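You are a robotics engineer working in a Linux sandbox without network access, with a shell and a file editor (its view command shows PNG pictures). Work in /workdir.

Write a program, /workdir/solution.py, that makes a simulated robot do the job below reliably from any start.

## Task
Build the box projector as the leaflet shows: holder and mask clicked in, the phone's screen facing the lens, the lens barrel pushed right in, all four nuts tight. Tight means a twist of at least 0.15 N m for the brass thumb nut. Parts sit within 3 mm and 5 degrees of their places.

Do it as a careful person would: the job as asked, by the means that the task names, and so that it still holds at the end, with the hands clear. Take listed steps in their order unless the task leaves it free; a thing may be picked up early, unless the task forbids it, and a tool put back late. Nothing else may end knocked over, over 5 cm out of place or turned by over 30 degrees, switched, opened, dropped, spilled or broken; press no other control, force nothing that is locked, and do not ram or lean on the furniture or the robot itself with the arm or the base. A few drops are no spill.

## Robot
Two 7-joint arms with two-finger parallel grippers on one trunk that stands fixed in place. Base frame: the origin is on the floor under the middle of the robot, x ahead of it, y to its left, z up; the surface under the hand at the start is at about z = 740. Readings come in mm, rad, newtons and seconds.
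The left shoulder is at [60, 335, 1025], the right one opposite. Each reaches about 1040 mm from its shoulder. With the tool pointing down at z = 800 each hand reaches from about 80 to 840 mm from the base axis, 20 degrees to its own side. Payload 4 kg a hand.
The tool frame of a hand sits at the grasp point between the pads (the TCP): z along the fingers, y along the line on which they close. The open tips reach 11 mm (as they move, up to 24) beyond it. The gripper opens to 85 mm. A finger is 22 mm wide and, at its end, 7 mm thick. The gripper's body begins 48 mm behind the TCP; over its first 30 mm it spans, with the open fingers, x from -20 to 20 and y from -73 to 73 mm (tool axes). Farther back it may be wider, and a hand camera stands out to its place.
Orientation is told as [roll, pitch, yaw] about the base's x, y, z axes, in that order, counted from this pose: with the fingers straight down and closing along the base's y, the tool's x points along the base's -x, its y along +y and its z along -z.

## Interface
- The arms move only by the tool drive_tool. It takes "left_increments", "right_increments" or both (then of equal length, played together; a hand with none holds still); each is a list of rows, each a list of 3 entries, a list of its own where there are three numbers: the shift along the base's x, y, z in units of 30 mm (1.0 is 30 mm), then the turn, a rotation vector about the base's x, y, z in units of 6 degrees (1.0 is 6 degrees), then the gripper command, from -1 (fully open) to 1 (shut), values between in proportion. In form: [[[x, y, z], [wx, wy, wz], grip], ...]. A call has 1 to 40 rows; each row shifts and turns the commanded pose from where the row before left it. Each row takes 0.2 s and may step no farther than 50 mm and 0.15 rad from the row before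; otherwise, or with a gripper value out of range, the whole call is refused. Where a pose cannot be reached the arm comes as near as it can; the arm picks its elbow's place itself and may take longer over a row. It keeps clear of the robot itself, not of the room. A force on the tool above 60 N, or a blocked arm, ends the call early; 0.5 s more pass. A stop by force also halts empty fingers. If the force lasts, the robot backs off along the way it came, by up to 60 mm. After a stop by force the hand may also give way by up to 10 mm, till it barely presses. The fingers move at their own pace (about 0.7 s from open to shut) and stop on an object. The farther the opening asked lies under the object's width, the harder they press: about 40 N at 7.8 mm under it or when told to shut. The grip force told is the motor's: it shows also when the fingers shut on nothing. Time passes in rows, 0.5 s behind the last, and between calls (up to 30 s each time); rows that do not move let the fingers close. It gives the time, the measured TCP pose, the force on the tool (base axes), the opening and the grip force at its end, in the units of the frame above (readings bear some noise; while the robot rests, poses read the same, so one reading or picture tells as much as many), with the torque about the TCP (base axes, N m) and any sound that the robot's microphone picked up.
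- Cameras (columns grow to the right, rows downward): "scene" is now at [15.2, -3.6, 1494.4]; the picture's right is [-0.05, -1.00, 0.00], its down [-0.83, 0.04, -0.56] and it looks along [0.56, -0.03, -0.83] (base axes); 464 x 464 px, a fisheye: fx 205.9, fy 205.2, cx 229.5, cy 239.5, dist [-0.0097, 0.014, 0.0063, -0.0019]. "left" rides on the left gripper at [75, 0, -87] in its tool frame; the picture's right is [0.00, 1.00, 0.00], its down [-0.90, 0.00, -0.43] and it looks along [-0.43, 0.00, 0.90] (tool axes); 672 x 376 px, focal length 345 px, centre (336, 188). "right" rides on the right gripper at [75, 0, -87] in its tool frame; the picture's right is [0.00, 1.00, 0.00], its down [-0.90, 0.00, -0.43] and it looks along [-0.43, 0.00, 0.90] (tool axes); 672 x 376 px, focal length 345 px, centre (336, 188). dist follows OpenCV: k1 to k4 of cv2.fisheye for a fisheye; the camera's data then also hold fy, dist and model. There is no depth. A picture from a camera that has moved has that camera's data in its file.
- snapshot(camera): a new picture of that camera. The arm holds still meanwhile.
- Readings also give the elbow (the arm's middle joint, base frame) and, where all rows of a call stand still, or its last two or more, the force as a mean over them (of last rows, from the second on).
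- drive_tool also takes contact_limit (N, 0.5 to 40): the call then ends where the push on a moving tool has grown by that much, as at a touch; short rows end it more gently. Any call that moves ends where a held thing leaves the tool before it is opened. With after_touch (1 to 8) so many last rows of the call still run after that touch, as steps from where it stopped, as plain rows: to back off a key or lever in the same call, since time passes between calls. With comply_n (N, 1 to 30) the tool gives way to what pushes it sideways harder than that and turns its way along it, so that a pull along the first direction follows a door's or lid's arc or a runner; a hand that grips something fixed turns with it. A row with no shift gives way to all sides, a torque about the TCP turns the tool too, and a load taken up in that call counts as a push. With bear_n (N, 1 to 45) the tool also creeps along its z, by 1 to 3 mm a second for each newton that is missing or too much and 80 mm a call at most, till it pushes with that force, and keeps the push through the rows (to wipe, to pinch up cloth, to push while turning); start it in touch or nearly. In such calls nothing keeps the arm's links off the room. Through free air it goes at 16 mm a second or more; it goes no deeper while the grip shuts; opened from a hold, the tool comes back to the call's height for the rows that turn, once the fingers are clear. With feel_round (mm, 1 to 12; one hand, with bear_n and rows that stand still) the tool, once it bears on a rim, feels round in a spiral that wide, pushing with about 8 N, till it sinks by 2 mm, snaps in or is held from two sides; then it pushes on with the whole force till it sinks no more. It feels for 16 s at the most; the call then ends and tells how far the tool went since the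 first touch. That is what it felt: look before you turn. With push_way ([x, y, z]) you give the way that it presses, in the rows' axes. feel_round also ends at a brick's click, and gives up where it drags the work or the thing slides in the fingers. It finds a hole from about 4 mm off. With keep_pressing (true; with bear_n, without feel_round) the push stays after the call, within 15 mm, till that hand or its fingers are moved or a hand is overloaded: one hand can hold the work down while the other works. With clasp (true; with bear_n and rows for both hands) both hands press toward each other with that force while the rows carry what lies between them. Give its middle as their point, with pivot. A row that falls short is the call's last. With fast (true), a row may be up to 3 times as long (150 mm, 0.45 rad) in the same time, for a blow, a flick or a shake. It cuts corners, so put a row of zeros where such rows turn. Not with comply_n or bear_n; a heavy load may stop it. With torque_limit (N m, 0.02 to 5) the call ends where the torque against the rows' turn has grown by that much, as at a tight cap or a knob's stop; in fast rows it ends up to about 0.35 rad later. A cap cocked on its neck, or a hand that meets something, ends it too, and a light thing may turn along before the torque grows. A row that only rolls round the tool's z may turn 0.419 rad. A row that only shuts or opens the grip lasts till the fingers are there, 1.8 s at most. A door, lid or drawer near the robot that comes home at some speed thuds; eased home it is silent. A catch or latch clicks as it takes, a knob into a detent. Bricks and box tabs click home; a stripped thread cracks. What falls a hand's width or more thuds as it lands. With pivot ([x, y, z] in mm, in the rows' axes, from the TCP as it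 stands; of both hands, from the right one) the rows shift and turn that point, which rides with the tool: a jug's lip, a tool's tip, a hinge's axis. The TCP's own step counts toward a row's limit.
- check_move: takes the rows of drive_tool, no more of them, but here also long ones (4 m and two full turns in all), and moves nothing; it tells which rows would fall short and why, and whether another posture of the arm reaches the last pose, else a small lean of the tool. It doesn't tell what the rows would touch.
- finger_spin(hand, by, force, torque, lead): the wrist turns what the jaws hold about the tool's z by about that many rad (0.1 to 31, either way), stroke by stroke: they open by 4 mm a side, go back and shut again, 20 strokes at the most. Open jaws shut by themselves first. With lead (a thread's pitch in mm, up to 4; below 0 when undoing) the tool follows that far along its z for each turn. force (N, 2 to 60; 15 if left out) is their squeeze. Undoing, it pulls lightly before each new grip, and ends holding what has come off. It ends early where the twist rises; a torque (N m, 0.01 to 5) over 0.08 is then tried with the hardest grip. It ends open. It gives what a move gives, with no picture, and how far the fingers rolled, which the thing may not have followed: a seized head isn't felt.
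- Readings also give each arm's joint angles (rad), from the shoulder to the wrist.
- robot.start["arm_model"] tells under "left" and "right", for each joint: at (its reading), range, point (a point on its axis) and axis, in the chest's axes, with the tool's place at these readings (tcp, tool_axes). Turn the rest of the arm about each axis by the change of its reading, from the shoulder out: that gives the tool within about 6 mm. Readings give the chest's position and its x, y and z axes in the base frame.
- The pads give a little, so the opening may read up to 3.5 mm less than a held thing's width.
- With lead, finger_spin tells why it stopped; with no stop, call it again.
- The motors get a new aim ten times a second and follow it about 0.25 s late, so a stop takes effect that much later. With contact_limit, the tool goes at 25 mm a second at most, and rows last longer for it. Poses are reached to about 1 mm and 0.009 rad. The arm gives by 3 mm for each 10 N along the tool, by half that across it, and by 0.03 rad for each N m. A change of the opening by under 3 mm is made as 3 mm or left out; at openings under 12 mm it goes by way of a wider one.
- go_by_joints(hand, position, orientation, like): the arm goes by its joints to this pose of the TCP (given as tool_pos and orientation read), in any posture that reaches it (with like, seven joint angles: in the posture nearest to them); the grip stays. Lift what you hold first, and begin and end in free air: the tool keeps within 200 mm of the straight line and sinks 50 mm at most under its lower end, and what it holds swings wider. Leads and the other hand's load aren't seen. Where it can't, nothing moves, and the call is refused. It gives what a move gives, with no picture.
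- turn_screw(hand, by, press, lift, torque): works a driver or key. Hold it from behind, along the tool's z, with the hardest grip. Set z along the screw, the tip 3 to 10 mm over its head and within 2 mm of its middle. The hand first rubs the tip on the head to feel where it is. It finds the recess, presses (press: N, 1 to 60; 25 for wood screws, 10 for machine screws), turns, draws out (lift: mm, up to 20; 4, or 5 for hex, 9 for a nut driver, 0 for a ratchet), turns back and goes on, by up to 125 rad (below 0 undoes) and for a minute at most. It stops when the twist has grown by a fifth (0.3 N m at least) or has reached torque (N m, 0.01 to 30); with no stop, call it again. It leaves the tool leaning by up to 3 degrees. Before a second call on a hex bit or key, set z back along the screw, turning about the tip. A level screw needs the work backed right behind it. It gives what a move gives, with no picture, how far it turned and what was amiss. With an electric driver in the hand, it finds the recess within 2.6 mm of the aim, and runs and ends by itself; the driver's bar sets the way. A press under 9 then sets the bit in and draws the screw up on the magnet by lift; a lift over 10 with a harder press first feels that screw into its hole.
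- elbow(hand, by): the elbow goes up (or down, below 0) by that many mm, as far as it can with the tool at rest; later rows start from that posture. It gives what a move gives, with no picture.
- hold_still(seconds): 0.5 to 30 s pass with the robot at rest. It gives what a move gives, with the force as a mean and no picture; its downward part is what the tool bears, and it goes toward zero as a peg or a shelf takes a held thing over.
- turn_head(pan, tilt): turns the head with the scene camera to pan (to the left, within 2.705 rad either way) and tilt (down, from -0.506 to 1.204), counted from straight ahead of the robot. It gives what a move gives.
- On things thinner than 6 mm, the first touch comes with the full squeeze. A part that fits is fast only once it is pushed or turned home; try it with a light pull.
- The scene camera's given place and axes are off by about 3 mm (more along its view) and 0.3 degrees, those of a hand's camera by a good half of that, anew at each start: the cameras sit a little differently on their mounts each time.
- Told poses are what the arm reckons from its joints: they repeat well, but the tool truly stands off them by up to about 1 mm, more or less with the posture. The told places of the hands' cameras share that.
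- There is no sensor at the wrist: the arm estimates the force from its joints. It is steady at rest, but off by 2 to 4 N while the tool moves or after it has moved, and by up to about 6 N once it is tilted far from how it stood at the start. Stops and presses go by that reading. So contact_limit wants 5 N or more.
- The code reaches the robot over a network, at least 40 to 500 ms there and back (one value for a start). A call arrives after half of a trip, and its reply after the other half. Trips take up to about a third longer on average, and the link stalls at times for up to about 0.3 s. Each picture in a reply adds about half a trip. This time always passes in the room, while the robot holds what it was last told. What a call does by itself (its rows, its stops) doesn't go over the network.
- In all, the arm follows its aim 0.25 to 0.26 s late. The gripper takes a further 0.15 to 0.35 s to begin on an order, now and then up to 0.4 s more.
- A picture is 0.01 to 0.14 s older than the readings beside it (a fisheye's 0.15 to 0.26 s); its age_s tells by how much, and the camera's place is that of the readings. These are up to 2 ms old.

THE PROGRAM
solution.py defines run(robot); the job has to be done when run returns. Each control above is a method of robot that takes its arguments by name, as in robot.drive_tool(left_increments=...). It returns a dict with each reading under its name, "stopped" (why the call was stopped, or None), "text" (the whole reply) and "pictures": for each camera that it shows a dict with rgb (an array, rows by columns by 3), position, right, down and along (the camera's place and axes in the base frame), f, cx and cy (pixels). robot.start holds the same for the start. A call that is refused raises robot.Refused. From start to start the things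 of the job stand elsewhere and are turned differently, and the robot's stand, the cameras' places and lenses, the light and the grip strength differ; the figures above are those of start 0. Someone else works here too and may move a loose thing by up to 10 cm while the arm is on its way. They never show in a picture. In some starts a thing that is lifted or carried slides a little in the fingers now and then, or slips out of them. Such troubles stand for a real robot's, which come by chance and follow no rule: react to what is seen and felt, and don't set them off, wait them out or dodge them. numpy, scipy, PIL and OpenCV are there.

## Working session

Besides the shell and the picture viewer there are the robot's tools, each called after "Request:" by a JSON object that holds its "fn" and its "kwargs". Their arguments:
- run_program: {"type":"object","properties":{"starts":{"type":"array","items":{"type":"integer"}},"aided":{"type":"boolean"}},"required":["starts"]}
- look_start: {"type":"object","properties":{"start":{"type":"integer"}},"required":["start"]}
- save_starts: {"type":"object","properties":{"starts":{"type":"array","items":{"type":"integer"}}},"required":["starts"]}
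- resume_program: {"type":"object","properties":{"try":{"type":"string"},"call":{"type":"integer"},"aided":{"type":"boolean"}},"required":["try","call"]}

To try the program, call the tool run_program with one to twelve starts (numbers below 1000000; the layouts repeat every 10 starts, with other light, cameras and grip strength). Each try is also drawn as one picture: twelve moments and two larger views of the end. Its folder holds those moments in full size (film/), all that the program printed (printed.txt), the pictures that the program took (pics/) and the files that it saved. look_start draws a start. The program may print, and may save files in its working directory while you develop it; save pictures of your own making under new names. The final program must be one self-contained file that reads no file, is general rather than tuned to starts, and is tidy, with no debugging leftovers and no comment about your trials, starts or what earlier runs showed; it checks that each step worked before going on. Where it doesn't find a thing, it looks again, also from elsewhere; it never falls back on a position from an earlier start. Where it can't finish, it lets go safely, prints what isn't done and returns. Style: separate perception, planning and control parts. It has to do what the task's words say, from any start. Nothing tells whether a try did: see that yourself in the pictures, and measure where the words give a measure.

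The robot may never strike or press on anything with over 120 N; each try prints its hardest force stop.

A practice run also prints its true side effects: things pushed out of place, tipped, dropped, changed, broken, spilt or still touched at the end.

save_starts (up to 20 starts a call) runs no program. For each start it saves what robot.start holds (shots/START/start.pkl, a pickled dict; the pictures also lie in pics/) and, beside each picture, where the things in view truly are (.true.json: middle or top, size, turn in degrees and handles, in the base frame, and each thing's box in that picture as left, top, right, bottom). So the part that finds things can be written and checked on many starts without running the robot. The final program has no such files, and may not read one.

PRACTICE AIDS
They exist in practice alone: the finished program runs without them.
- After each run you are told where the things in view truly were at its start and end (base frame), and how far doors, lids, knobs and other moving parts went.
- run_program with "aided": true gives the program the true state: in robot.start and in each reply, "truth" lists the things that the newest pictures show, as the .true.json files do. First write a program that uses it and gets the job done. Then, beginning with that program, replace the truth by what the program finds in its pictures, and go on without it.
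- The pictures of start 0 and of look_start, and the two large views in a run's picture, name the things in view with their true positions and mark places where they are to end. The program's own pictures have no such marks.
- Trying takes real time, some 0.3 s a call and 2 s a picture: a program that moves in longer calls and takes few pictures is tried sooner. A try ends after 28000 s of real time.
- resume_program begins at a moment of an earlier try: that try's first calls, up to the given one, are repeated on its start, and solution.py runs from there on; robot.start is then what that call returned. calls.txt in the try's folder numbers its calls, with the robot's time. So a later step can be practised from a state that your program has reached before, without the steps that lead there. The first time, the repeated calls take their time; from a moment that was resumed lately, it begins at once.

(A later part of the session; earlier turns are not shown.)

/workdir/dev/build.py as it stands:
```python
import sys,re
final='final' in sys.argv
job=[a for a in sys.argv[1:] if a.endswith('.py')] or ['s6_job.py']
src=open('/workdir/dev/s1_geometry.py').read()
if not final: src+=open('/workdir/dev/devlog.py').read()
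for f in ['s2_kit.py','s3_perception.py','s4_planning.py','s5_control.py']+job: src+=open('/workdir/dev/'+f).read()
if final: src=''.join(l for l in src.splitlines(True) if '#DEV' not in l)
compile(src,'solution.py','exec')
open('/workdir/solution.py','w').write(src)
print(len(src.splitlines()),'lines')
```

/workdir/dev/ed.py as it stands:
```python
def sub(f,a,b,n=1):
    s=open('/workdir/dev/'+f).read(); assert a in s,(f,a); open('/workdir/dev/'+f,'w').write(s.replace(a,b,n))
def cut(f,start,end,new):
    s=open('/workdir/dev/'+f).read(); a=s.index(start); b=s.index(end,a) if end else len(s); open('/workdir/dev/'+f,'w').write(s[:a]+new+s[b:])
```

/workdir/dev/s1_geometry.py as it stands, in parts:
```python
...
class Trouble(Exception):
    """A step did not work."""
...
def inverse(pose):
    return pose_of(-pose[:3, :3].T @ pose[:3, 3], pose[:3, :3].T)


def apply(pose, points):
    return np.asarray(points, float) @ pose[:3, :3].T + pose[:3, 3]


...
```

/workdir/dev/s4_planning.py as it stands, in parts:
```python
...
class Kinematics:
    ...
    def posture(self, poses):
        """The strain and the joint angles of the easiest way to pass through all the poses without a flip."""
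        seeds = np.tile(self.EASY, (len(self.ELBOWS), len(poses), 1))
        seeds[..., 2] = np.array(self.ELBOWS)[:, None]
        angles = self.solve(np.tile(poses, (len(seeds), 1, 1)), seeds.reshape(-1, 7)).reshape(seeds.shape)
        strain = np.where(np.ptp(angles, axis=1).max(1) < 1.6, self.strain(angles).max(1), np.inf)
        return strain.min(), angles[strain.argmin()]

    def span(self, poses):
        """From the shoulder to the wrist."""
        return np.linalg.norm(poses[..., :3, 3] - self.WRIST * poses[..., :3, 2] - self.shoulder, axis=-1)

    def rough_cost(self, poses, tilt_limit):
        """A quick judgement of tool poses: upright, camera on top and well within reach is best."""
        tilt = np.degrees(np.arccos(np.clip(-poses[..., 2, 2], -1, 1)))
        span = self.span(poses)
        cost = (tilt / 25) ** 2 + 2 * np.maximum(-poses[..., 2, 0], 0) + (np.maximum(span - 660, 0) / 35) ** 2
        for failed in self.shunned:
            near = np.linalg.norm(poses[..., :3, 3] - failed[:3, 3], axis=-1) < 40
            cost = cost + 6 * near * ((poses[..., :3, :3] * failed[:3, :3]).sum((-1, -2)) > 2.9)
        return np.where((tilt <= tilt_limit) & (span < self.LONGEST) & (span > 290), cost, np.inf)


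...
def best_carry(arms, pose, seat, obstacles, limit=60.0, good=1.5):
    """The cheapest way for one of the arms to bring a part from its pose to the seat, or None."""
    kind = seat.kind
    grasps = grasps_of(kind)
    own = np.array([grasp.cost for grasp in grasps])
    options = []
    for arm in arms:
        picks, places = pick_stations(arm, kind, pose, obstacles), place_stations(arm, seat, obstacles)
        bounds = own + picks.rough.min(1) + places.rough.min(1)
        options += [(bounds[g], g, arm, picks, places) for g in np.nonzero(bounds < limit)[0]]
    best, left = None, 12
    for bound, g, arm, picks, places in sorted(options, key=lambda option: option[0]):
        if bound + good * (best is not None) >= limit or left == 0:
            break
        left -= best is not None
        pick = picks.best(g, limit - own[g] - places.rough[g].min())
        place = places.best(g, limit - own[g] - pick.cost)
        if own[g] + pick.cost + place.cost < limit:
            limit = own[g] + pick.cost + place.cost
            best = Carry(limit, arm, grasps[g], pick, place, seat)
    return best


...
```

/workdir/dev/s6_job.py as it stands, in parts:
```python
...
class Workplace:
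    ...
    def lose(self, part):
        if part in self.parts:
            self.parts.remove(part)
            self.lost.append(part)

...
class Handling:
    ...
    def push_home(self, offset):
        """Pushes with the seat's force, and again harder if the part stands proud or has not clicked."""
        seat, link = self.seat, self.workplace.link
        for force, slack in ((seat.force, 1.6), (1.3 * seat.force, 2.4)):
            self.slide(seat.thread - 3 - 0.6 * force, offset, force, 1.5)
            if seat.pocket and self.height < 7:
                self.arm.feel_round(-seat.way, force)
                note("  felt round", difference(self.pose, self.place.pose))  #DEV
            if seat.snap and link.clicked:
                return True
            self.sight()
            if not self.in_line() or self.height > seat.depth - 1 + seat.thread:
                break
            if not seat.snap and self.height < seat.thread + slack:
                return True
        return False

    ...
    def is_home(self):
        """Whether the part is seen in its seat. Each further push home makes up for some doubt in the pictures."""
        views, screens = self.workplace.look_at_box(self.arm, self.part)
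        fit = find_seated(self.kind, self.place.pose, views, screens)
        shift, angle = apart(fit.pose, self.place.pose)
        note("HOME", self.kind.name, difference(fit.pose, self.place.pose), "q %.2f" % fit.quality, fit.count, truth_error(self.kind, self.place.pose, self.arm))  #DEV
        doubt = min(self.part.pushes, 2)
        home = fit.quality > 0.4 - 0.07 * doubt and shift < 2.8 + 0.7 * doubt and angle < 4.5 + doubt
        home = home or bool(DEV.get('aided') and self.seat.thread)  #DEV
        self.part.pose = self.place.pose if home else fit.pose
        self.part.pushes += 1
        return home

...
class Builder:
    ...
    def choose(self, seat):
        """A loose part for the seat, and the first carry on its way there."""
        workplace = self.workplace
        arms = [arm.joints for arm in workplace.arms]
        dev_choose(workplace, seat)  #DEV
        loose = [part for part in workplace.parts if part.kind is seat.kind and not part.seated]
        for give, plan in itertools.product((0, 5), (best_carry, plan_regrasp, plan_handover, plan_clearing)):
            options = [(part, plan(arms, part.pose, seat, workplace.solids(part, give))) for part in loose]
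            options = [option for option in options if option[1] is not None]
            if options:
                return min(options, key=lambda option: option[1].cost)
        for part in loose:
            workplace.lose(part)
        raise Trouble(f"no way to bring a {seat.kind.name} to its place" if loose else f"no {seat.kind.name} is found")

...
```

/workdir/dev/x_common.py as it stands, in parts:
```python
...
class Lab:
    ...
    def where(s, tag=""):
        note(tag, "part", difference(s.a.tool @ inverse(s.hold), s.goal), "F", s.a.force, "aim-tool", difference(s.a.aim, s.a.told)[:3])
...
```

```bash
cd /workdir/dev; cat s5_control.py; cat devlog.py
```

```text
# ======================================================================================
# Control
# ======================================================================================

class Link:
    """The robot's calls and its latest readings. clicked: a tab was heard to click home, and not to pop out since."""

    def __init__(self, robot):
        self.robot = robot
        self.readings = robot.start
        self.clicked = False

    def call(self, name, **arguments):
        try:
            reply = getattr(self.robot, name)(**arguments)
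        except self.robot.Refused as refusal:
            raise Trouble(f"{name} was refused: {refusal}") from None
        if "left_tool_pos" in reply:
            self.readings = reply
        for sound in re.findall(r"snap|click|pop", " ".join(re.findall(r"heard:.*", reply["text"]))):
            self.clicked = sound != "pop"
        log_call(name, arguments, reply)  #DEV
        return reply


class Arm:
    """One arm, moved in the frame of the base plate."""

    def __init__(self, link, side):
        self.link, self.side = link, side
        start = link.readings
        chest = pose_of(start["chest position"], np.transpose(start["chest axes"]))
        self.joints = Kinematics(start["arm_model"][side], chest, self.told)
        self.joints.side = side  #DEV
        self.mount = pose_of(CAMERA_AT, self.told[:3, :3].T @ camera_axes(start["pictures"][side]))
        self.told_mount = self.mount  #DEV
        self.wood = USUAL_WOOD
        self.at_rest = True
        self.take_stock()

    def take_stock(self):
        """Further moves count from where the hand and its fingers are."""
        self.aim = self.told
        self.grip = 1.0 if self.read("grasp_force") > 5 else 1 - 2 * min(self.opening / FULL_OPENING, 1)

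    def read(self, name):
        return self.link.readings[f"{self.side}_{name}"]

    @property
    def told(self):
        return pose_of(self.read("tool_pos"), Rotation.from_euler("xyz", self.read("orientation")).as_matrix() @ TOOL_DOWN)

    @property
    def tool(self):
        return inverse(self.joints.frame) @ self.told

    @property
    def angles(self):
        return np.array(self.read("joint angles"))

    @property
    def opening(self):
        return self.read("opening")

    @property
    def hand(self):
        return hand_solid(round(self.opening))

    def holds(self, width):
        return max(width - 4.5, width / 2) < self.opening < width + 3

    def look(self):
        if not self.at_rest:
            self.wait()
        picture = self.link.call("snapshot", camera=self.side)["pictures"][self.side]
        view = View(picture, self.tool, self.mount, self.opening, self.wood)
        log_view(self, view)  #DEV
        return view

    def drive(self, poses, step=25.0, angle=5.0, rest=0, **options):
        """Goes through the poses on straight lines, then rests for some rows. False if it was stopped."""
        aims = list(along([self.aim, *(self.joints.frame @ pose for pose in poses)], step, angle))
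        aims += aims[-1:] * rest
        changes = [difference(b, a) for a, b in zip(aims, aims[1:])]
        rows = [[(change[:3] / 30).tolist(), (change[3:] / 6).tolist(), float(self.grip)] for change in changes]
        self.at_rest = False
        for first in range(0, len(rows), 40):
            reply = self.link.call("drive_tool", **{f"{self.side}_increments": rows[first:first + 40]}, **options)
            if reply["stopped"] or "out of reach" in reply["text"]:
                self.aim = self.told
                return False
        self.aim = aims[-1]
        return True

    def move(self, *poses, step=25.0, rest=0):
        if not self.drive(poses, step, rest=rest) and apart(self.tool, poses[-1])[0] > 4:
            raise Trouble("the arm did not get there")

    def feel(self, pose, limit=8.0, step=5.0):
        """Goes to the pose unless it meets something on the way. True if it got there."""
        return self.drive([pose], step, contact_limit=limit)

    def feel_round(self, way, force):
        """Presses along the way and feels round in a small spiral, until the load has sunk or is held."""
        self.drive([], rest=2, bear_n=force, feel_round=3, push_way=(self.joints.frame[:3, :3] @ way).tolist())
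        self.aim = self.told

    def jaws(self, opening):
        self.grip = 1 - 2 * opening / FULL_OPENING
        self.drive([], rest=1)

    def open_wide(self):
        if self.opening < FULL_OPENING - 3:
            self.jaws(FULL_OPENING)

    def spin(self, torque):
        """Screws on with the fingers. True if the nut withstood the torque, or most of it."""
        self.at_rest = False
        reply = self.link.call("finger_spin", hand=self.side, by=31, force=15, torque=torque, lead=1.0)
        self.aim, self.grip = self.told, 1 - 2 * self.opening / FULL_OPENING
        reason = reply["stopped"] or ""
        slipped = re.search(r"too hard.* ([\d.]+) N m", reason)
        if reason and not slipped and "torque asked for" not in reason:
            raise Trouble(f"the nut cannot be turned: {reason}")
        return bool(reason) and (not slipped or float(slipped[1]) > 0.7 * torque)

    def wait(self, seconds=0.9):
        self.link.call("hold_still", seconds=seconds)
        self.at_rest = True

    def go_by_joints(self, angles, pose=None, halvings=2):
        """Where the robot refuses the move, it is made in halves, and at last by rows along the same path."""
        pose = self.joints.forward(angles)[0] if pose is None else pose
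        told = self.joints.frame @ pose
        orientation = Rotation.from_matrix(told[:3, :3] @ TOOL_DOWN).as_euler("xyz")
        self.at_rest = False
        try:
            reply = self.link.call("go_by_joints", hand=self.side, position=told[:3, 3].tolist(),
                                   orientation=orientation.tolist(), like=angles.tolist())
        except Trouble as trouble:
            note("REFUSED", trouble, self.angles, angles)  #DEV
            if halvings == 0:
                return self.move(*self.joints.forward(np.linspace(self.angles, angles, 8))[1:-1], pose)
            self.go_by_joints((self.angles + angles) / 2, None, halvings - 1)
            return self.go_by_joints(angles, pose, halvings - 1)
        self.aim = told
        if reply["stopped"] or apart(self.told, told)[0] > 4:
            self.aim = self.told
            raise Trouble(f"the arm was stopped on its way: {reply['stopped']}")

    def travel(self, poses, solids, obstacles, other):
        """Goes through free air to the first of the poses, in a posture that suits them all."""
        strain, angles = self.joints.posture(np.array(poses))
        if strain == np.inf:
            raise Trouble("out of reach")
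        obstacles = [*obstacles, Solid(other.hand.boxes, other.tool)]
        *stops, last = joint_route(self.joints, self.angles, angles[0], solids, obstacles, other.joints.skeleton(other.angles))
        for stop in stops:
            self.go_by_joints(stop)
        self.go_by_joints(last, poses[0])


import pickle, time
np.set_printoptions(precision=2, suppress=True, linewidth=220)
LOG = open("log.txt", "w")
def dev_start(robot):
    DEV["aided"] = bool(robot.start.get("truth"))
    rng = DEV["rng"] = np.random.default_rng(int(robot.start["pictures"]["left"]["rgb"].sum()))
    DEV["drops"] = {int(k): str(rng.choice(["lift", "mid", "hover"], p=(.4, .4, .2))) for k in rng.choice(17, N_DROPS, replace=False, p=np.array([2,3,3,1,1,1,1,2,2,3,3,3,2,1,1,1,1]) / 31)} if DEV["aided"] else {}
    note("DROPS", DEV["drops"])
N_DROPS = 3
LADDER = False
def dev_drop(builder, when):
    step = 17 - len(builder.left_to_do)
    want = DEV["drops"].get(step)
    if want is None or (want == "hover") != (when == "hover"): return
    del DEV["drops"][step]
    h = builder.handling; arm = h.arm
    if want == "mid":
        goal = h.place.laden[2]
        shift = (goal - arm.tool)[:3, 3] * DEV["rng"].uniform(.15, .85); shift[2] = max(shift[2], 0) + 10
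        arm.drive([shifted(arm.tool, shift)])
    if want == "lift":
        arm.drive([shifted(arm.tool, -DEV["rng"].uniform(0, 50) * Z)], contact_limit=8)
    note("DROP", h.kind.name, want, h.pose[:3, 3])
    arm.jaws(min(h.grasp.width + 14, 85)); arm.jaws(0); h.part.pose = h.pose
    h.check_grip()
def dev_ladder(h):
    if not DEV["aided"]: return False
    h.arm.jaws(h.place.opening)
    return True
def dev_choose(w, seat):
    DEV["c"] = DEV.get("c", 0) + 1
    pickle.dump(dict(seat=LEAFLET.index(seat), parts=[(p.kind.name, p.pose, p.seated) for p in w.parts], frames=[a.joints.frame for a in w.arms],
                     shunned=[a.joints.shunned for a in w.arms]), open("c%03d.pkl" % DEV["c"], "wb"))
    note("  . choose c%03d" % DEV["c"])
DEV = {"n": 0, "calls": 0, "truth": None, "t0": time.time(), "clock": 0}
def note(*a):
    print("[%d %.0f %.0f %.0f]" % (DEV["calls"], DEV["clock"], time.time() - DEV["t0"], time.process_time()), *a, file=LOG, flush=True)
def log_call(name, arguments, reply):
    DEV["calls"] += 1
    DEV["clock"] = reply.get("clock", DEV["clock"])
    if reply.get("truth"): DEV["truth"] = reply["truth"]
    extra = [l for l in reply["text"].split("\n") if not l.startswith(("left_", "right_", "chest", "head", "clock", "left joints", "right joints"))]
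    side = arguments.get("hand") or arguments.get("camera") or ("left" if "left_increments" in arguments else "right")
    if name not in ("snapshot", "hold_still"):
        opts = {k: v for k, v in arguments.items() if k not in ("left_increments", "right_increments", "hand", "position", "orientation", "like", "push_way")}
        if name == "go_by_joints": opts = "dq %.2f" % np.abs(np.array(arguments["like"]) - reply[side + "_joint angles"]).max()
        note("  .", name[:5], side[0], opts or "", reply[side + "_tool_pos"], "F", reply[side + "_contact_force"], "T", reply[side + "_ft_torque"], "o", reply[side + "_opening"], "q", np.array(reply[side + "_joint angles"]), [e[:60] if "changed by as much" in e else e[:300] for e in extra] or "")
def log_view(arm, view):
    view.name = "v%03d" % DEV["n"]; DEV["n"] += 1
    pickle.dump(dict(rgb=view.rgb, f=view.focal, cx=view.centre[0] + .5, cy=view.centre[1] + .5, tool=view.tool, mount=view.mount, opening=view.opening,
                     wood=view.wood, side=arm.side, frame=arm.joints.frame, truth=DEV["truth"]), open(view.name + ".pkl", "wb"))
    note("  . look", arm.side[0], view.name)
def truth_of(word, near=None, frame=None):
    ts = [t for t in DEV["truth"] or [] if word in t["name"]]
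    if not ts: return None
    f = (lambda c: np.array(c)) if frame is None else (lambda c: apply(inverse(frame), c))
    if near is not None: ts.sort(key=lambda t: np.linalg.norm(f(t["centre"]) - near))
    return f(ts[0]["centre"]), ts[0]["yaw"], ts[0]["tilt"]
WORDS = {"holder": "holder", "phone": "phone", "mask": "mask", "post": "post", "blue panel": "blue", "plain red panel": "plain", "lens panel": "lens panel", "lens barrel": "barrel", "lid": "lid", "nut": "nut"}
def truth_error(kind, pose, arm):
    ts = [t for t in DEV["truth"] or [] if WORDS[kind.name] in t["name"] and (kind.name != "phone" or "holder" not in t["name"])]
    if not ts: return ""
    base = [t for t in DEV["truth"] if t["name"] == "projector base"]
    if base: DEV["base"] = pose_of((*base[0]["centre"][:2], 761), turn(Z, -90))
    cs = [apply(inverse(DEV.get("base", arm.joints.frame)), t["centre"]) - pose[:3, 3] for t in ts]
    k = int(np.argmin(np.linalg.norm(cs, axis=1)))
    return "TRUE-fit %s yaw %s tilt %s" % (cs[k].round(1), ts[k]["yaw"], ts[k]["tilt"])
```

```bash
cd /workdir/dev; cat s2_kit.py; cat s1_geometry.py
```

```text
# ======================================================================================
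# The kit: its parts, and their places in the frame of the base plate
# (origin in the middle of its top, x along the arrow, z up)
# ======================================================================================

class Shape:
    """Boxes for bulk, patches of colour, and edges to look for: point, direction, brighter side (0: either)."""

    def __init__(self, boxes, paint, edges=None, drums=()):
        self.boxes = np.array(boxes)
        self.corners = corners_of(boxes)
        self.paint = paint
        self.edges = edges if edges is not None else lit(sharp_edges(boxes))
        self.drums = drums

    def edges_from(self, eye):
        """The fixed edges and the flanks of the drums (axis, diameter, middle, length) as the eye sees them."""
        edges = [self.edges]
        for axis, diameter, middle, length in self.drums:
            line = np.eye(3)[axis]
            toward = (eye - middle) * (1 - line)
            cos = diameter / 2 / max(np.linalg.norm(toward), 1e-6)
            steps = np.linspace(-0.4, 0.4, max(5, int(length / 2.5)))[:, None] * length * line
            for side in (-1, 1) if cos < 0.9 else ():
                out = cos * unit(toward) + side * math.sqrt(1 - cos ** 2) * np.cross(line, unit(toward))
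                edges.append(np.c_[middle + diameter / 2 * out + steps, np.tile([*line, 0], (len(steps), 1))])
        return np.vstack(edges)


def lit(edges, inside=0):
    return np.c_[edges, np.full(len(edges), inside)]


def around(centre, width):
    return centre - width / 2, centre + width / 2


SIGNS = list(itertools.product((-1, 1), repeat=2))
RODS = [(98.0 * a, 70.0 * b) for a, b in SIGNS]
ROD_TOP, BOARD_TOP, TABLE_TOP = 87.0, -12.0, -21.0
ARROW = [(40, -4), (62, -4), (62, -11), (78, 0), (62, 11), (62, 4), (40, 4)]
TABLE = box(1200, (-365, 600), (TABLE_TOP - 100, TABLE_TOP))
BOARD = box(900, (-100, 200), (TABLE_TOP, BOARD_TOP))
HALF_TURNS = [np.eye(3), turn(X, 180), turn(Y, 180), turn(Z, 180)]
END_FOR_END = [np.eye(3), turn(Z, 180)]


def base_shape():
    holes = [rectangle(around(x, 20.8), around(y, 20.8), 0) for x, y in RODS]
    holes += [rectangle(around(-62, 12), around(y, 12), 0, 2) for y in (-36, 36)]
    holes += [rectangle(around(12, 5.3), 56, 0), outline([(x, y, 0) for x, y in ARROW])]
    rods = [box(around(x, 6), around(y, 6), (0, ROD_TOP)) for x, y in RODS]
    edges = np.vstack([lit(rectangle(228, 172, 0, 4), 1), lit(np.vstack(holes), -1)])
    return Shape([box(228, 172, (BOARD_TOP, 0)), *rods], {"red": faces([box((42, 70), 6, (-1, 0))])}, edges)


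def holder_shape():
    boxes = [box(26, 96, (-7.5, -1.5))]
    for side in (-1, 1):
        boxes += [box((side * 7.1, side * 13), 96, (-1.5, 15.5)), box(11.6, around(36 * side, 11.6), (-15.5, -7.5))]
    return Shape(boxes, {"teal": faces(boxes)})


def mask_shape():
    boxes = [box(5, 120, (-32, -18)), box(5, 120, (28, 40)), box(5, 55.6, (-40, -32))]
    boxes += [box(5, (side * 41, side * 60), (-18, 28)) for side in (-1, 1)]
    return Shape(boxes, {"grey": faces(boxes)})


def post_shape():
    corners = [box((a * 3.8, a * 10), (b * 3.8, b * 10), 80) for a, b in SIGNS]
    edges = sharp_edges([*corners, box(11, 11, 80)], 2.0)
    flared = (np.abs(edges[:, 2]) < 39) & (np.abs(edges[:, :2]).min(1) < 9)
    bore = [rectangle(6.8, 6.8, z, 2.0) for z in (-40, 40)]
    return Shape([box(20, 20, 80)], {"brown": faces([box(20, 20, 80)])}, lit(np.vstack([edges[~flared], *bore])))


def rounded(length, height, radius, x):
    """The outline of a plate across x with round corners."""
    arc = [(math.cos(a), math.sin(a)) for a in np.radians([0, 45, 90])]
    return outline([(x, a * (length / 2 - radius * (1 - c)), b * (height / 2 - radius * (1 - s)))
                    for a, b in ((1, 1), (-1, 1), (-1, -1), (1, -1)) for c, s in arc[::a * b]], 3.0)


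def plate_faces(width, length, height):
    patches = faces([box(width, length - 8, height - 8)])
    return patches[patches[:, 3] != 0]


def plate_shape(width, length, height, radius, paint, boxes=(), edges=()):
    cuts = [(0, 2 * radius), (0.6 * radius, 0.6 * radius), (2 * radius, 0)]
    return Shape([box(width, length - dy, height - dz) for dy, dz in cuts] + list(boxes), paint,
                 np.vstack([*(lit(rounded(length, height, radius, x)) for x in around(0, width)), *edges]),
                 [(0, 2 * radius, (0, a * (length / 2 - radius), b * (height / 2 - radius)), width) for a, b in SIGNS])


def panel_shape(length, colour, boxes=(), edges=()):
    return plate_shape(4, length, 76, 3, {colour: plate_faces(4, length, 76)}, boxes, edges)


def lens_panel_shape():
    rims = [lit(circle((x, 0, 0), 61, 0)) for x in (-7, 7)]
    return panel_shape(128, "red", [b[:, ::-1] for b in disc_boxes(61, 14)], rims)


def phone_shape():
    sides, rim = plate_faces(8, 124, 58), faces([box(8, 124, 58)])
    paint = {"dark": sides[sides[:, 3] > 0], "pale": np.vstack([sides[sides[:, 3] < 0], rim[rim[:, 3] == 0]])}
    return plate_shape(8, 124, 58, 7, paint, edges=[lit(rounded(119.6, 53.6, 5, 4), -1)])


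def barrel_shape():
    boxes = [b[:, ::-1] for b in disc_boxes(50, (-24, 10)) + disc_boxes(57, (10, 24))]
    rims = [circle((x, 0, 0), diameter, 0) for x, diameter in ((-24, 50), (10, 57), (24, 57), (24, 42))]
    ring = circle((0, 0, 0), 50, 0)[::3, :3]
    tube = np.vstack([np.c_[ring + x * X, ring / 25] for x in np.linspace(-20, 6, 5)])
    front = np.c_[ring + 24 * X, np.tile(X, (len(ring), 1))]
    return Shape(boxes, {"black": tube, "grey": front}, lit(np.vstack(rims)), [(0, 50, (-7, 0, 0), 34), (0, 57, (17, 0, 0), 14)])


def lid_shape():
    rim = rectangle(224, 168, -8, 4)
    rim = rim[(np.abs(rim[:, 0]) < 106) | (np.abs(rim[:, 1]) < 78)]
    holes = [circle((x, y, -8), 7.5) for x, y in RODS]
    handle = box(60, 18, (-8, 12))
    return Shape([box(224, 168, (-12, -8)), handle], {"red": faces([handle])},
                 np.vstack([lit(rim, 1), lit(np.vstack(holes), -1), lit(sharp_edges([handle], 3.0))]))


def nut_shape():
    rims = [circle((0, 0, z), diameter) for z, diameter in ((7, 24.3), (-3.4, 24.3), (-7, 17.5), (7, 6.0), (-7, 6.0))]
    boxes = disc_boxes(24.6, (-4, 7)) + disc_boxes(16, 14)
    return Shape(boxes, {"brass": faces(boxes)}, lit(np.vstack(rims)), [(2, 24.6, (0, 0, 1.5), 11)])


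@dataclass
class Grip:
    """The jaws close along an axis of the part, on a point; the tips reach one of the bites beyond it.
    edgewise: they take a plate by its thin edges."""
    axis: int
    width: float
    point: tuple
    bites: tuple
    cost: float = 0.0
    edgewise: bool = False


@dataclass(eq=False)
class Kind:
    """A sort of part. rests: how it may be set down between two grasps, the most useful way first."""
    name: str
    shape: Shape
    symmetries: list
    grips: list
    count: int = 1
    racks: list = field(default_factory=list)
    rests: list = field(default_factory=list)

    def alike(self, pose):
        """The poses that are as good as this one."""
        return np.array([pose @ pose_of(axes=symmetry) for symmetry in self.symmetries])

    def nearest_alike(self, pose, reference):
        alike = self.alike(pose)
        return alike[(alike[:, :3, :3] * reference[:3, :3]).sum((1, 2)).argmax()]

    def racked(self, pose):
        return any(apart(pose, rack)[0] < 6 and abs(pose[:3, 0] @ rack[:3, 0]) > 0.995 for rack in self.racks)


def plate_grips(width, height, bite, offsets):
    return [Grip(0, width, (0, side * y, height), (bite,), (y / 25) ** 2) for y in offsets for side in (-1, 1)[:1 + (y > 0)]]


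def edge_grips(width, bite, offsets, height=0):
    """For a plate that has fallen over."""
    return [Grip(2, width, (0, side * y, height), (bite + 5, bite), 8 + y / 25, True) for y in offsets for side in (-1, 1)[:1 + (y > 0)]]


def in_rack(x, y, z, yaw=-90):
    return pose_of((x, y, z), turn(Z, yaw))


def spins(axis, step, flips=(np.eye(3),)):
    return [turn(axis, angle) @ flip for flip in flips for angle in range(0, 360, step)]


BASE = base_shape()
HOLDER = Kind("holder", holder_shape(), END_FOR_END,
              plate_grips(26, 8, 7, (0, 14, 28)) + [Grip(2, 23, (0, y, 4), (8, 5), 1) for y in (0, -12, 12)],
              rests=[np.eye(3), turn(X, 90)])
PHONE = Kind("phone", phone_shape(), HALF_TURNS[:2], plate_grips(8, 18, 9, (0, 15, 30, 45)) + edge_grips(58, 1.5, (0, 20, 38)),
             racks=[in_rack(105, 155, 17)])
MASK = Kind("mask", mask_shape(), END_FOR_END,
            plate_grips(5, 34, 9, (0, 15, 48)) + plate_grips(5, -26, 9, (0, 48)) + edge_grips(72, 0.2, (45,), 4) + edge_grips(80, 0.2, (0,)),
            racks=[in_rack(365, -68, 29)])
POST = Kind("post", post_shape(), spins(Z, 90, HALF_TURNS[:2]),
            [Grip(0, 20, (0, 0, z), bites, cost) for z, bites, cost in ((27, (10,), 0), (20, (7, 5), 0.5), (5, (7, 5), 1))],
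            4, rests=[np.eye(3)])
BLUE = Kind("blue panel", panel_shape(184, "blue"), HALF_TURNS, plate_grips(4, 27, 10, (0, 20, 40, 80)) + edge_grips(76, -0.3, (0, 25, 50, 75)),
            2, [in_rack(335, 132, 26), in_rack(335, 176, 26)])
RED = Kind("plain red panel", panel_shape(128, "red"), HALF_TURNS, plate_grips(4, 27, 10, (0, 15, 52)) + edge_grips(76, -0.3, (0, 25, 48)),
           racks=[in_rack(365, 86, 26)])
LENS = Kind("lens panel", lens_panel_shape(), HALF_TURNS, plate_grips(14, 27, 10, (0,)) + plate_grips(4, 27, 10, (50,)) + edge_grips(76, 0.5, (0, 25, 48)),
            racks=[in_rack(365, 15, 26)])
BARREL = Kind("lens barrel", barrel_shape(), spins(X, 30), [Grip(1, 57, (25, 0, 0), (7,)), Grip(1, 57, (17, 0, 0), (7,), 4), Grip(1, 50, (-12, 0, 0), (7,), 6)],
              racks=[in_rack(225, -49, 21)])
LID = Kind("lid", lid_shape(), END_FOR_END, [Grip(1, 18, (0, 0, 5), (7,))], rests=[np.eye(3)])
NUT = Kind("nut", nut_shape(), spins(Z, 15), [Grip(1, 24.5, (0, 0, 1), (4.5,)), Grip(1, 24.5, (0, 0, 1), (1,), 2)],
           4, rests=[np.eye(3), turn(X, 90)])
KINDS = [LID, HOLDER, PHONE, MASK, BLUE, LENS, RED, BARREL, NUT, POST]


@dataclass(eq=False)
class Seat:
    """A place for a part. It goes in against `way` over the last `depth` mm, and is pushed home with `force`.
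    The last `snap` mm end in a click, the last `thread` mm are screwed, a `pocket` has to be felt for.
    tilt: how far the tool may lean meanwhile."""
    kind: Kind
    pose: np.ndarray
    depth: float = 0.0
    force: float = 0.0
    way: np.ndarray = field(default_factory=Z.copy)
    tilt: float = 80.0
    snap: float = 0.0
    thread: float = 0.0
    pocket: bool = False

    def height_of(self, pose):
        """How far a part is from home along the way in; infinite if it is off that way."""
        offset = (pose - self.pose)[:3, 3]
        return offset @ self.way if np.linalg.norm(np.cross(offset, self.way)) < 6 and offset @ self.way > -5 else np.inf

    def holds(self, pose):
        """Whether a part is on its way in, the right way round."""
        return self.height_of(pose) < self.depth + self.thread / 2 and apart(self.kind.nearest_alike(self.pose, pose), pose)[1] < 12


CORNERS = [(98, 70), (-98, 70), (98, -70), (-98, -70)]
LEAFLET = [Seat(HOLDER, pose_of((-62, 0, 7.3)), 8, 24, tilt=31, snap=7),
           Seat(PHONE, pose_of((-62, 0, 35.5)), 17, 10),
           Seat(MASK, pose_of((12, 0, 32)), 8, 24, tilt=31, snap=1),
           *(Seat(POST, pose_of((x, y, 37)), 90, 10, tilt=31, pocket=True) for x, y in CORNERS),
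           *(Seat(BLUE, pose_of((0, y, 38), turn(Z, 90)), 77, 10) for y in (70, -70)),
           Seat(LENS, pose_of((98, 0, 38)), 77, 10),
           Seat(RED, pose_of((-98, 0, 38)), 77, 10),
           Seat(BARREL, pose_of((95, 0, 38)), 34, 7, X),
           Seat(LID, pose_of((0, 0, 89)), 10, 10, tilt=31),
           *(Seat(NUT, pose_of((x, y, 88)), 6, 6, tilt=1, thread=5) for x, y in CORNERS)]


def seat_holding(kind, pose):
    return next((seat for seat in LEAFLET if seat.kind is kind and seat.holds(pose)), None)


def freeing_steps(kind, pose):
    """The first moves that could take a part away from where it is, the best first."""
    seat = seat_holding(kind, pose)
    if seat is not None:
        return [(seat.depth + 14 - seat.height_of(pose)) * seat.way]
    return [24 * Z] + [24 * Z + 12 * side for side in (X, -X, Y, -Y) if not kind.racked(pose)]


def fixtures():
    """The table, the parts board with its racks, and the leaflet."""
    racks = [box((-123, -27), around(150, 26), (BOARD_TOP, -3.5)), box(around(365, 100), around(-68, 22), (BOARD_TOP, -3.5)),
             box(around(105, 136), around(155, 25), (BOARD_TOP, 7)), box(around(225, 44), around(-47, 42), (BOARD_TOP, 2))]
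    racks += [box(around(-244 - 56 * k, 32), around(-60, 32), (BOARD_TOP, -4)) for k in range(4)]
    for x, y, half in ((335, 132, 87), (335, 176, 87), (365, 86, 59), (365, 15, 59)):
        racks += [box(around(x + side * half, 21), around(y, 21), (BOARD_TOP, 4)) for side in (-1, 1)]
    racks += [box((a * 90, a * 122), (b * 62, b * 94), (BOARD_TOP, -4)) for a, b in SIGNS]
    leaflet = Solid([box(424, (0, 30), (-8, 298))], pose_of((-8, 217, -11), turn(X, -29.5)))
    return [*(Solid(boxes, np.eye(4)) for boxes in ([TABLE], [BOARD], racks)), leaflet]


def floor_at(points):
    """The height of the table, the board or the base plate under the points."""
    def over(corners):
        return ((points[..., :2] > corners[0, :2]) & (points[..., :2] < corners[1, :2])).all(-1)

    return np.where(over(BASE.boxes[0]), 0.0, np.where(over(BOARD), BOARD_TOP, TABLE_TOP))
"""Builds the box projector with two arms. Lengths are mm, poses are 4 x 4 matrices."""
import collections
import contextlib
import dataclasses
import functools
import itertools
import math
import re
from dataclasses import dataclass, field

import cv2
import numpy as np
from scipy import ndimage
from scipy.spatial.distance import cdist
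from scipy.spatial.transform import Rotation

# ======================================================================================
# Geometry
# ======================================================================================

X, Y, Z = np.eye(3)
TOOL_DOWN = np.diag([-1.0, 1.0, -1.0])


class Trouble(Exception):
    """A step did not work."""


class Gone(Trouble):
    """A part is not where it was, on the table or in the fingers."""


def unit(v):
    return v / np.maximum(np.linalg.norm(v, axis=-1, keepdims=True), 1e-9)


def turn(axis, degrees):
    return Rotation.from_rotvec(np.asarray(axis, float) * math.radians(degrees)).as_matrix()


def pose_of(place=(0, 0, 0), axes=None):
    pose = np.eye(4)
    pose[:3, 3] = place
    if axes is not None:
        pose[:3, :3] = axes
    return pose


def inverse(pose):
    return pose_of(-pose[:3, :3].T @ pose[:3, 3], pose[:3, :3].T)


def apply(pose, points):
    return np.asarray(points, float) @ pose[:3, :3].T + pose[:3, 3]


def shifted(pose, shift):
    return pose_of(pose[:3, 3] + shift, pose[:3, :3])


def turned(pose, rotation, about=None):
    """The pose turned in the room about a point (its own origin if none is given)."""
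    about = pose[:3, 3] if about is None else about
    return pose_of(about + rotation @ (pose[:3, 3] - about), rotation @ pose[:3, :3])


def nudged(pose, change, axes=np.eye(3)):
    """The pose after a shift (mm) and a turn (degrees) that are given along the axes."""
    rotation = Rotation.from_rotvec(axes @ np.radians(change[3:])).as_matrix()
    return pose_of(pose[:3, 3] + axes @ change[:3], rotation @ pose[:3, :3])


def difference(pose, start):
    """The shift (mm) and turn (degrees) that lead from start to pose."""
    rotation = Rotation.from_matrix(pose[:3, :3] @ start[:3, :3].T).as_rotvec()
    return np.r_[pose[:3, 3] - start[:3, 3], np.degrees(rotation)]


def apart(a, b):
    change = difference(a, b)
    return np.linalg.norm(change[:3]), np.linalg.norm(change[3:])


def between(start, end, step=10.0, angle=5.0):
    """Poses along the straight way from start (left out) to end."""
    change = difference(end, start)
    count = max(1, math.ceil(max(np.linalg.norm(change[:3]) / step, np.linalg.norm(change[3:]) / angle)))
    changes = np.arange(1, count + 1)[:, None] / count * change
    poses = np.tile(start, (count, 1, 1))
    poses[:, :3, 3] += changes[:, :3]
    poses[:, :3, :3] = Rotation.from_rotvec(np.radians(changes[:, 3:])).as_matrix() @ start[:3, :3]
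    return list(poses)


def along(poses, step=10.0, angle=5.0):
    """Poses along the straight ways from one pose to the next."""
    return np.array([poses[0], *(p for a, b in zip(poses, poses[1:]) for p in between(a, b, step, angle))])


def tool_axes(yaw, tilt):
    """Fingers down, then tilted about the closing line (camera upward) and turned about z."""
    return turn(Z, yaw) @ turn(Y, tilt) @ TOOL_DOWN


def box(x, y, z):
    """A box from three ranges; a single number stands for a width about zero."""
    return np.array([(-r / 2, r / 2) if np.isscalar(r) else sorted(r) for r in (x, y, z)], float).T


def outline(corners, step=2.5):
    """Points and directions along a closed line."""
    corners = np.asarray(corners, float)
    pieces = []
    for a, b in zip(corners, np.roll(corners, -1, axis=0)):
        count = max(1, round(np.linalg.norm(b - a) / step))
        share = (np.arange(count)[:, None] + 0.5) / count
        pieces.append(np.c_[a + share * (b - a), np.tile(unit(b - a), (count, 1))])
    return np.vstack(pieces)


def rectangle(x, y, z, step=2.5):
    (x0, y0, _), (x1, y1, _) = box(x, y, 0)
    return outline([(x0, y0, z), (x1, y0, z), (x1, y1, z), (x0, y1, z)], step)


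def circle(centre, diameter, axis=2):
    count = int(np.clip(diameter * 1.5, 16, 64))
    angle = np.arange(count) * 2 * np.pi / count
    u, v = np.eye(3)[(axis + 1) % 3], np.eye(3)[(axis + 2) % 3]
    cos, sin = np.cos(angle)[:, None], np.sin(angle)[:, None]
    return np.c_[centre + diameter / 2 * (cos * u + sin * v), cos * v - sin * u]


def sharp_edges(boxes, step=2.5):
    """Points and directions along those edges of the boxes that are edges of their union."""
    boxes = np.array(boxes)
    found = []
    for corners, w in itertools.product(boxes, range(3)):
        u, v = (w + 1) % 3, (w + 2) % 3
        length = corners[1, w] - corners[0, w]
        count = max(1, round(length / step))
        for i, j in itertools.product((0, 1), repeat=2):
            points = np.zeros((count, 3))
            points[:, w] = corners[0, w] + (np.arange(count) + 0.5) * length / count
            points[:, u], points[:, v] = corners[i, u], corners[j, v]
            filled = 0
            for du, dv in itertools.product((-0.05, 0.05), repeat=2):
                probe = (points + du * np.eye(3)[u] + dv * np.eye(3)[v])[:, None]
                filled += ((probe > boxes[:, 0]) & (probe < boxes[:, 1])).all(2).any(1)
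            found.append(np.c_[points, np.tile(np.eye(3)[w], (count, 1))][filled == 1])
    return np.vstack(found)


def faces(boxes, step=7.0):
    """Points and outward normals on the faces of the boxes."""
    found = []
    for corners, w, side in itertools.product(boxes, range(3), (0, 1)):
        counts = np.maximum(np.round((corners[1] - corners[0]) / step), 1).astype(int)
        counts[w] = 1
        shares = (np.indices(counts).reshape(3, -1).T + 0.5) / counts
        shares[:, w] = side
        found.append(np.c_[corners[0] + shares * (corners[1] - corners[0]), np.tile(np.eye(3)[w] * (2 * side - 1), (len(shares), 1))])
    return np.vstack(found)


def disc_boxes(diameter, height):
    """Boxes that fill most of a cylinder about z."""
    return [box(diameter * math.cos(a), diameter * math.sin(a), height) for a in np.radians([15, 35, 55, 75])]


def corners_of(boxes):
    picks = np.array(list(itertools.product((0, 1), repeat=3)))
    return np.asarray(boxes)[:, picks, np.arange(3)].reshape(-1, 3)


def parting(offsets, axes, halves, other_halves):
    """The gaps of pairs of boxes along the turned boxes' axes and across pairs of edges."""
    own = axes.transpose(0, 2, 1)
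    crossed = np.cross(np.eye(3)[None, :, None], own[:, None]).reshape(-1, 9, 3)
    lines = np.concatenate([own, crossed], 1)
    length = np.linalg.norm(lines, axis=2)
    gap = (np.abs(lines @ offsets[..., None]) - np.abs(lines) @ other_halves[..., None]
           - np.abs(lines @ axes) @ halves[..., None])[..., 0]
    return np.where(length > 0.01, gap / np.maximum(length, 0.01), -np.inf).max(1)


class Solid:
    """Boxes in a frame of their own."""

    def __init__(self, boxes, pose):
        self.boxes = np.array(boxes)
        self.pose = pose
        self.back = inverse(pose)
        self.centres = self.boxes.mean(1)
        self.halves = (self.boxes[:, 1] - self.boxes[:, 0]) / 2
        low, high = self.boxes[:, 0].min(0), self.boxes[:, 1].max(0)
        self.middle, self.extent = (low + high) / 2, (high - low) / 2

    def corners(self, pose=np.eye(4)):
        return apply(pose @ self.pose, corners_of(self.boxes))

    def gap(self, other, ways, enough=25.0):
        """The least gap to the other solid while this one is carried through the poses; below 0 in overlap."""
        local = other.back @ ways @ self.pose
        axes, places = local[:, :3, :3], local[:, :3, 3]
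        rough = np.abs(axes @ self.middle + places - other.middle) - np.abs(axes) @ self.extent - other.extent
        near = rough.max(1) < enough
        if not near.any():
            return enough
        axes, places = axes[near], places[near]
        rows = axes.transpose(0, 2, 1)
        offsets = (self.centres @ rows + places[:, None])[:, :, None] - other.centres
        gaps = (np.abs(offsets) - (self.halves @ np.abs(rows))[:, :, None] - other.halves).max(3)
        k, m, n = np.nonzero(gaps < enough)
        if len(k) == 0:
            return enough
        finer = parting(offsets[k, m, n], axes[k], self.halves[m], other.halves[n])
        return min(enough, np.maximum(gaps[k, m, n], finer).min())

    def entries(self, eye, rays, slack=0.0):
        """How many times its own length each ray runs from the eye until it meets the solid; infinite if it misses."""
        eye = apply(self.back, eye)
        rays = self.back[:3, :3] @ rays.T
        rays[np.abs(rays) < 1e-6] = 1e-6
        a = (self.boxes[:, 0] + slack - eye).T[:, :, None] / rays[:, None]
        b = (self.boxes[:, 1] - slack - eye).T[:, :, None] / rays[:, None]
        enter, leave = np.minimum(a, b).max(0), np.maximum(a, b).min(0)
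        return np.where((enter < leave) & (leave > 0), enter, np.inf).min(0)

    def hides(self, points, eye, slack=0.3):
        """Which of the points cannot be seen from the eye."""
        return self.entries(eye, points - eye, slack) < 1


# The gripper, in the tool frame.

CAMERA_AT = np.array([75.0, 0.0, -87.0])
CAMERA_ALONG = np.array([-0.43, 0.0, 0.903])
FULL_OPENING = 85.0


def tip_reach(opening):
    """How far the tips stand beyond the TCP; they swing forward as they shut."""
    return math.sqrt(57.5 ** 2 - (opening / 2 - 5.7) ** 2) - 33.0


@functools.cache
def finger_boxes(opening):
    tip, half = tip_reach(opening), opening / 2
    boxes = []
    for side in (-1, 1):
        for width, inner, outer, rear, front in ((22, 0, 7.5, 39, 0), (27, 1, 14, 48, 26), (27, 3, 22, 54, 33),
                                                 (27, 10, 32, 60, 41)):
            boxes.append(box(width, (side * (half + inner), side * (half + outer)), (tip - rear, tip - front)))
        for share in np.linspace(0, 1, 5):
            y, z = 13.2 + share * (half - 5.7), -77.5 + share * (tip + 33)
            boxes.append(box(39, (side * (y - 7), side * (y + 7)), (z - 7, z + 7)))
    return boxes


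def hand_boxes(opening):
    knuckles = max(opening / 2 + 31, 62)
    return finger_boxes(opening) + [
        box(28, 2 * knuckles, (-92, tip_reach(opening) - 58)), box(44, 90, (-80, -62)),
        box(76, 60, (-150, -80)), box(60, 86, (-150, -80)), box(92, 70, (-340, -150)), box(70, 92, (-340, -150)),
        box((64, 100), 48, (-116, -80)), box((30, 70), 12, (-125, -100)), box((30, 74), 100, (-195, -148))]
```

```bash
cd /workdir/dev; cp -r old/c10 /tmp/c10_check 2>/dev/null; mkdir -p old/c11 && cp s?_*.py devlog.py old/c11/; cat > e21.py <<'EOF'
from ed import *
sub('s6_job.py',"((seat.force, 1.6), (1.3 * seat.force, 2.4))","((seat.force, 1.6), (1.3 * seat.force, 2.0))")
sub('s6_job.py',"self.height < seat.thread + slack:","self.height < seat.thread + (1.3 if seat.pocket else slack):")
sub('s6_job.py',"shift < 2.8 + 0.7 * doubt and angle < 4.5 + doubt","shift < 2.0 + 0.5 * doubt and angle < 3.5 + 0.75 * doubt")
sub('s4_planning.py',"""        strain = np.where(np.ptp(angles, axis=1).max(1) < 1.6, self.strain(angles).max(1), np.inf)
""","""        other_shoulder = apply(inverse(self.frame), self.points[1] * (1, -1, 1))
        clear = np.linalg.norm(self.wrist(poses) - other_shoulder, axis=-1).min() > 150
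        strain = np.where(clear & (np.ptp(angles, axis=1).max(1) < 1.6), self.strain(angles).max(1), np.inf)
""")
sub('s4_planning.py',"""    def span(self, poses):
        \"\"\"From the shoulder to the wrist.\"\"\"
        return np.linalg.norm(poses[..., :3, 3] - self.WRIST * poses[..., :3, 2] - self.shoulder, axis=-1)
""","""    def wrist(self, poses):
        return poses[..., :3, 3] - self.WRIST * poses[..., :3, 2]

    def span(self, poses):
        return np.linalg.norm(self.wrist(poses) - self.shoulder, axis=-1)
""")
cut('s4_planning.py',"        for failed in self.shunned:","\n\n@dataclass(eq=False)\nclass Grasp","""        failures = sum((np.linalg.norm(poses[..., :3, 3] - failed[:3, 3], axis=-1) < 40) & ((poses[..., :3, :3] * failed[:3, :3]).sum((-1, -2)) > 2.9)
                       for failed in self.shunned)
        return np.where((tilt <= tilt_limit) & (span < self.LONGEST) & (span > 290) & (failures < 2), cost + 6 * failures, np.inf)
""")
sub('s6_job.py',"""        for part in loose:
            workplace.lose(part)
        raise Trouble(f"no way""","""        for arm in arms:
            arm.shunned.clear()
        for part in loose:
            workplace.lose(part)
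        raise Trouble(f"no way""")
EOF
python e21.py; python build.py; ./lg 021 155 | grep -v '] \. ' | sed -n '/CARRY lens panel/,$p' | cut -c1-230 | head -50
```

```text
2404 lines
[468 1027 2556 264] CARRY lens panel right [364.96 15.59 25.88] -> [98. 0. 38.] cost 1.1 14 
[475 1041 2571 265] approach lens panel [-0.01 2. -0.04 0.14 0. -0.04] q 0.61 212 TRUE-fit [0.1 -2.6 0.2] yaw -90.0 tilt 0
[478 1046 2574 265] approach lens panel [0.05 1.97 -0.05 -0. 0.01 0.01] q 0.60 421 TRUE-fit [-0. -2.6 0.2] yaw -90.0 tilt 0
[483 1059 2601 265] DROP lens panel hover [98.84 0.86 152.21]
[485 1062 2605 265] TROUBLE the lens panel is not in the fingers
[503 1096 2642 266] rack lens panel [np.float64(0.0), np.float64(0.0)] 654 [0.03 -1.04 -0.02 0.34 0. 0.54]
[503 1096 2648 272] climbed [([98.0, 6.0, 96.0], np.float64(2.57)), ([77.0, 192.0, 20.0], np.float64(1.04)), ([-26.0, -69.0, 43.0], np.float64(0.99)), ([48.0, -74.0, 42.0], np.float64(0.98)), ([13.0, 72.0, 51.0], np.float64(0.98))
[503 1096 2648 272] fits [([98.0, 6.0, 97.0], np.float64(0.76)), ([98.0, 6.0, 97.0], np.float64(0.76)), ([98.0, 1.0, 151.0], np.float64(0.05)), ([99.0, 1.0, 39.0], np.float64(0.04)), ([98.0, 2.0, 39.0], np.float64(0.03)), ([365.0,
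[503 1096 2648 272] detected lens panel [97.94 6.22 96.56] [-0.01 -0.2 0.98] q 0.76 1002
[503 1096 2649 273] CARRY lens panel left [97.94 6.22 96.56] -> [98. 0. 38.] cost 5.4 14 
[509 1119 2664 273] approach lens panel [0.6 -1.85 0.6 -0.06 -0.49 -0.08] q 0.66 228 TRUE-fit [-0.5 0.6 0.8] yaw -180.0 tilt 12
[512 1123 2670 274] approach lens panel [0.58 -1.92 0.73 -0.08 -0.41 -0.04] q 0.66 417 TRUE-fit [-0.5 0.7 0.7] yaw -180.0 tilt 12
[514 1128 2677 274] watch [222.67 -0. 190.61] -7.016709298534876e-15
[516 1137 2715 275] slide to -9.0 at [0.55 4.76 59.43 -10.32 0.07 -0.09] F [-0.9, -1.6, -2.8]
[520 1141 2739 275] anchor left [0.16 -0.43 -0.2 -0. 0. 0.04] q 1.00 112
[520 1141 2739 275] anchor right [1.67 2.01 0.37 0. 0.07 -0.04] q 0.94 138
[520 1141 2739 275] sight lens panel slid [-0.41 -0.36 -0.24 -0.56 0.82 -0.18] off [-0.13 4.67 59.51 -11. 0.79 0.07] q 0.83 365 TRUE-fit [0.1 0.3 0.5] yaw -180.0 tilt 11
[520 1141 2740 275] RETRY
[524 1145 2761 275] anchor left [-0.52 0.44 -0.31 0. 0. 0.53] q 0.48 124
[524 1145 2761 275] anchor right [2.49 1.5 -0.8 0.06 -0. 0.97] q 0.79 148
[524 1145 2763 278] sight lens panel slid [-0.4 -3.23 2.13 -0.32 -0.06 -0.17] off [0.24 2.13 86.83 -11.26 -0.26 0.] q 0.57 392 TRUE-fit [-8.2 0.9 -0.8] yaw -180.0 tilt 11
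[528 1151 2782 278] anchor left [0.01 0.95 4.84 0.01 -0.03 1.23] q 0.55 118
[528 1151 2782 278] anchor right [0.24 -0.27 0.1 0.02 0. 0.24] q 0.91 95
[528 1151 2786 281] sight lens panel slid [0.07 2.22 4.89 -2.39 -0.22 0.09] off [0.1 -0.72 84.42 -2.59 -0.12 -0.84] q 0.64 344 TRUE-fit [-9.1 2.7 -0.4] yaw -180.0 tilt 3
[532 1158 2817 281] anchor left [-0.95 -0.1 0.33 0. -0. 0.01] q 0.53 106
[532 1158 2817 281] anchor right [0.08 -0.09 0.19 0. 0.01 0.01] q 0.91 95
[532 1158 2819 283] sight lens panel slid [-0.35 -1.18 1.19 -3.22 0.5 0.14] off [0.69 -1.73 84.21 -3.12 0.72 -0.21] q 0.60 339 TRUE-fit [-9.7 1.7 -1.2] yaw -179.0 tilt 3
[536 1163 2840 283] anchor left [0. -0.01 0.43 0. -0. 0.14] q 0.52 104
[536 1163 2840 283] anchor right [-0. -0.09 0.06 0. 0. -0.02] q 0.91 95
[536 1163 2842 286] sight lens panel slid [-0.51 -1.13 1.1 -3.93 0.86 -0.03] off [-0.09 -0.72 82.22 -4.31 0.32 0.01] q 0.58 379 TRUE-fit [-9.9 1.7 -1.2] yaw -179.0 tilt 5
[539 1170 2865 286] slide to 72 at [-0.62 3.42 75.42 0.74 0.06 -0.13] F [3.5, -0.3, 5.6]
[539 1170 2865 286] RETRY
[543 1173 2876 286] anchor left [-2.38 -0.2 -0.16 -0. 0. 0.17] q 0.18 54
[543 1173 2876 286] anchor right [0.04 -0.18 -0.03 -0.01 0. -0.06] q 0.91 95
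[543 1173 2879 289] sight lens panel slid [-0.49 -4.21 2.17 -11.29 0.83 -0.1] off [-0.84 -1.31 81.8 -10.27 0.39 -0.24] q 0.57 364 TRUE-fit [-9.2 2.3 -0.8] yaw -179.0 tilt 10
[547 1180 2900 289] anchor left [-3.28 0.16 -0.04 0. 0. -0.02] q 0.21 38
[547 1180 2900 289] anchor right [-0. 0.13 0.05 -0. 0. -0.02] q 0.91 95
[547 1180 2903 291] sight lens panel slid [-0.26 0.13 -0.12 -2.47 0.76 -0.1] off [1.95 -0.06 84.43 -2.6 -0.32 -0.45] q 0.49 365 TRUE-fit [-9.9 2.1 -0.4] yaw -179.0 tilt 3
[551 1186 2934 291] anchor left [0.89 0.37 0.18 -0. 0. -0.1] q 0.15 55
[551 1186 2934 291] anchor right [0.05 -0.06 0.07 -0. 0. -0.] q 0.91 95
[551 1186 2936 294] sight lens panel slid [-0.38 -1.59 1.2 -5.19 0.77 -0.05] off [1.93 -0.56 83.84 -4.8 -0.22 -0.01] q 0.50 350 TRUE-fit [-9.9 1.6 -0.8] yaw -179.0 tilt 4
[555 1192 2963 294] anchor left [0. 0. 0. 0. 0. 0.] q 0.00 14
[555 1192 2963 294] anchor right [-0.06 -0.17 -0.14 -0.01 -0. -0.03] q 0.91 95
[555 1192 2965 296] sight lens panel slid [-0.49 -0.21 0.53 -5.16 0.87 -0.07] off [1.02 -0.03 82.72 -5.15 0.12 -0.1] q 0.52 342 TRUE-fit [-10. 0. -0.7] yaw -179.0 tilt 4
[558 1199 2994 296] slide to 72 at [-0.2 2.34 74.04 0.13 -0.21 0.18] F [4.1, 1.0, 5.9]
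[561 1200 3001 296] anchor left [0. 0. 0. 0. 0. 0.] q 0.00 8
[561 1200 3001 296] anchor right [0.53 -0.8 0.15 -0.01 -0. -0.23] q 0.83 113
[561 1200 3003 298] sight lens panel slid [-0.53 -5.38 3.33 -12.88 0.84 -0.26] off [0.01 -3.5 76.55 -12.86 -0.13 -0.05] q 0.58 332 TRUE-fit [-11. 1.5 -1.6] yaw -179.0 tilt 12
[561 1200 3003 298] RETRY
[565 1206 3015 298] anchor left [0. 0. 0. 0. 0. 0.] q 0.00 6
```

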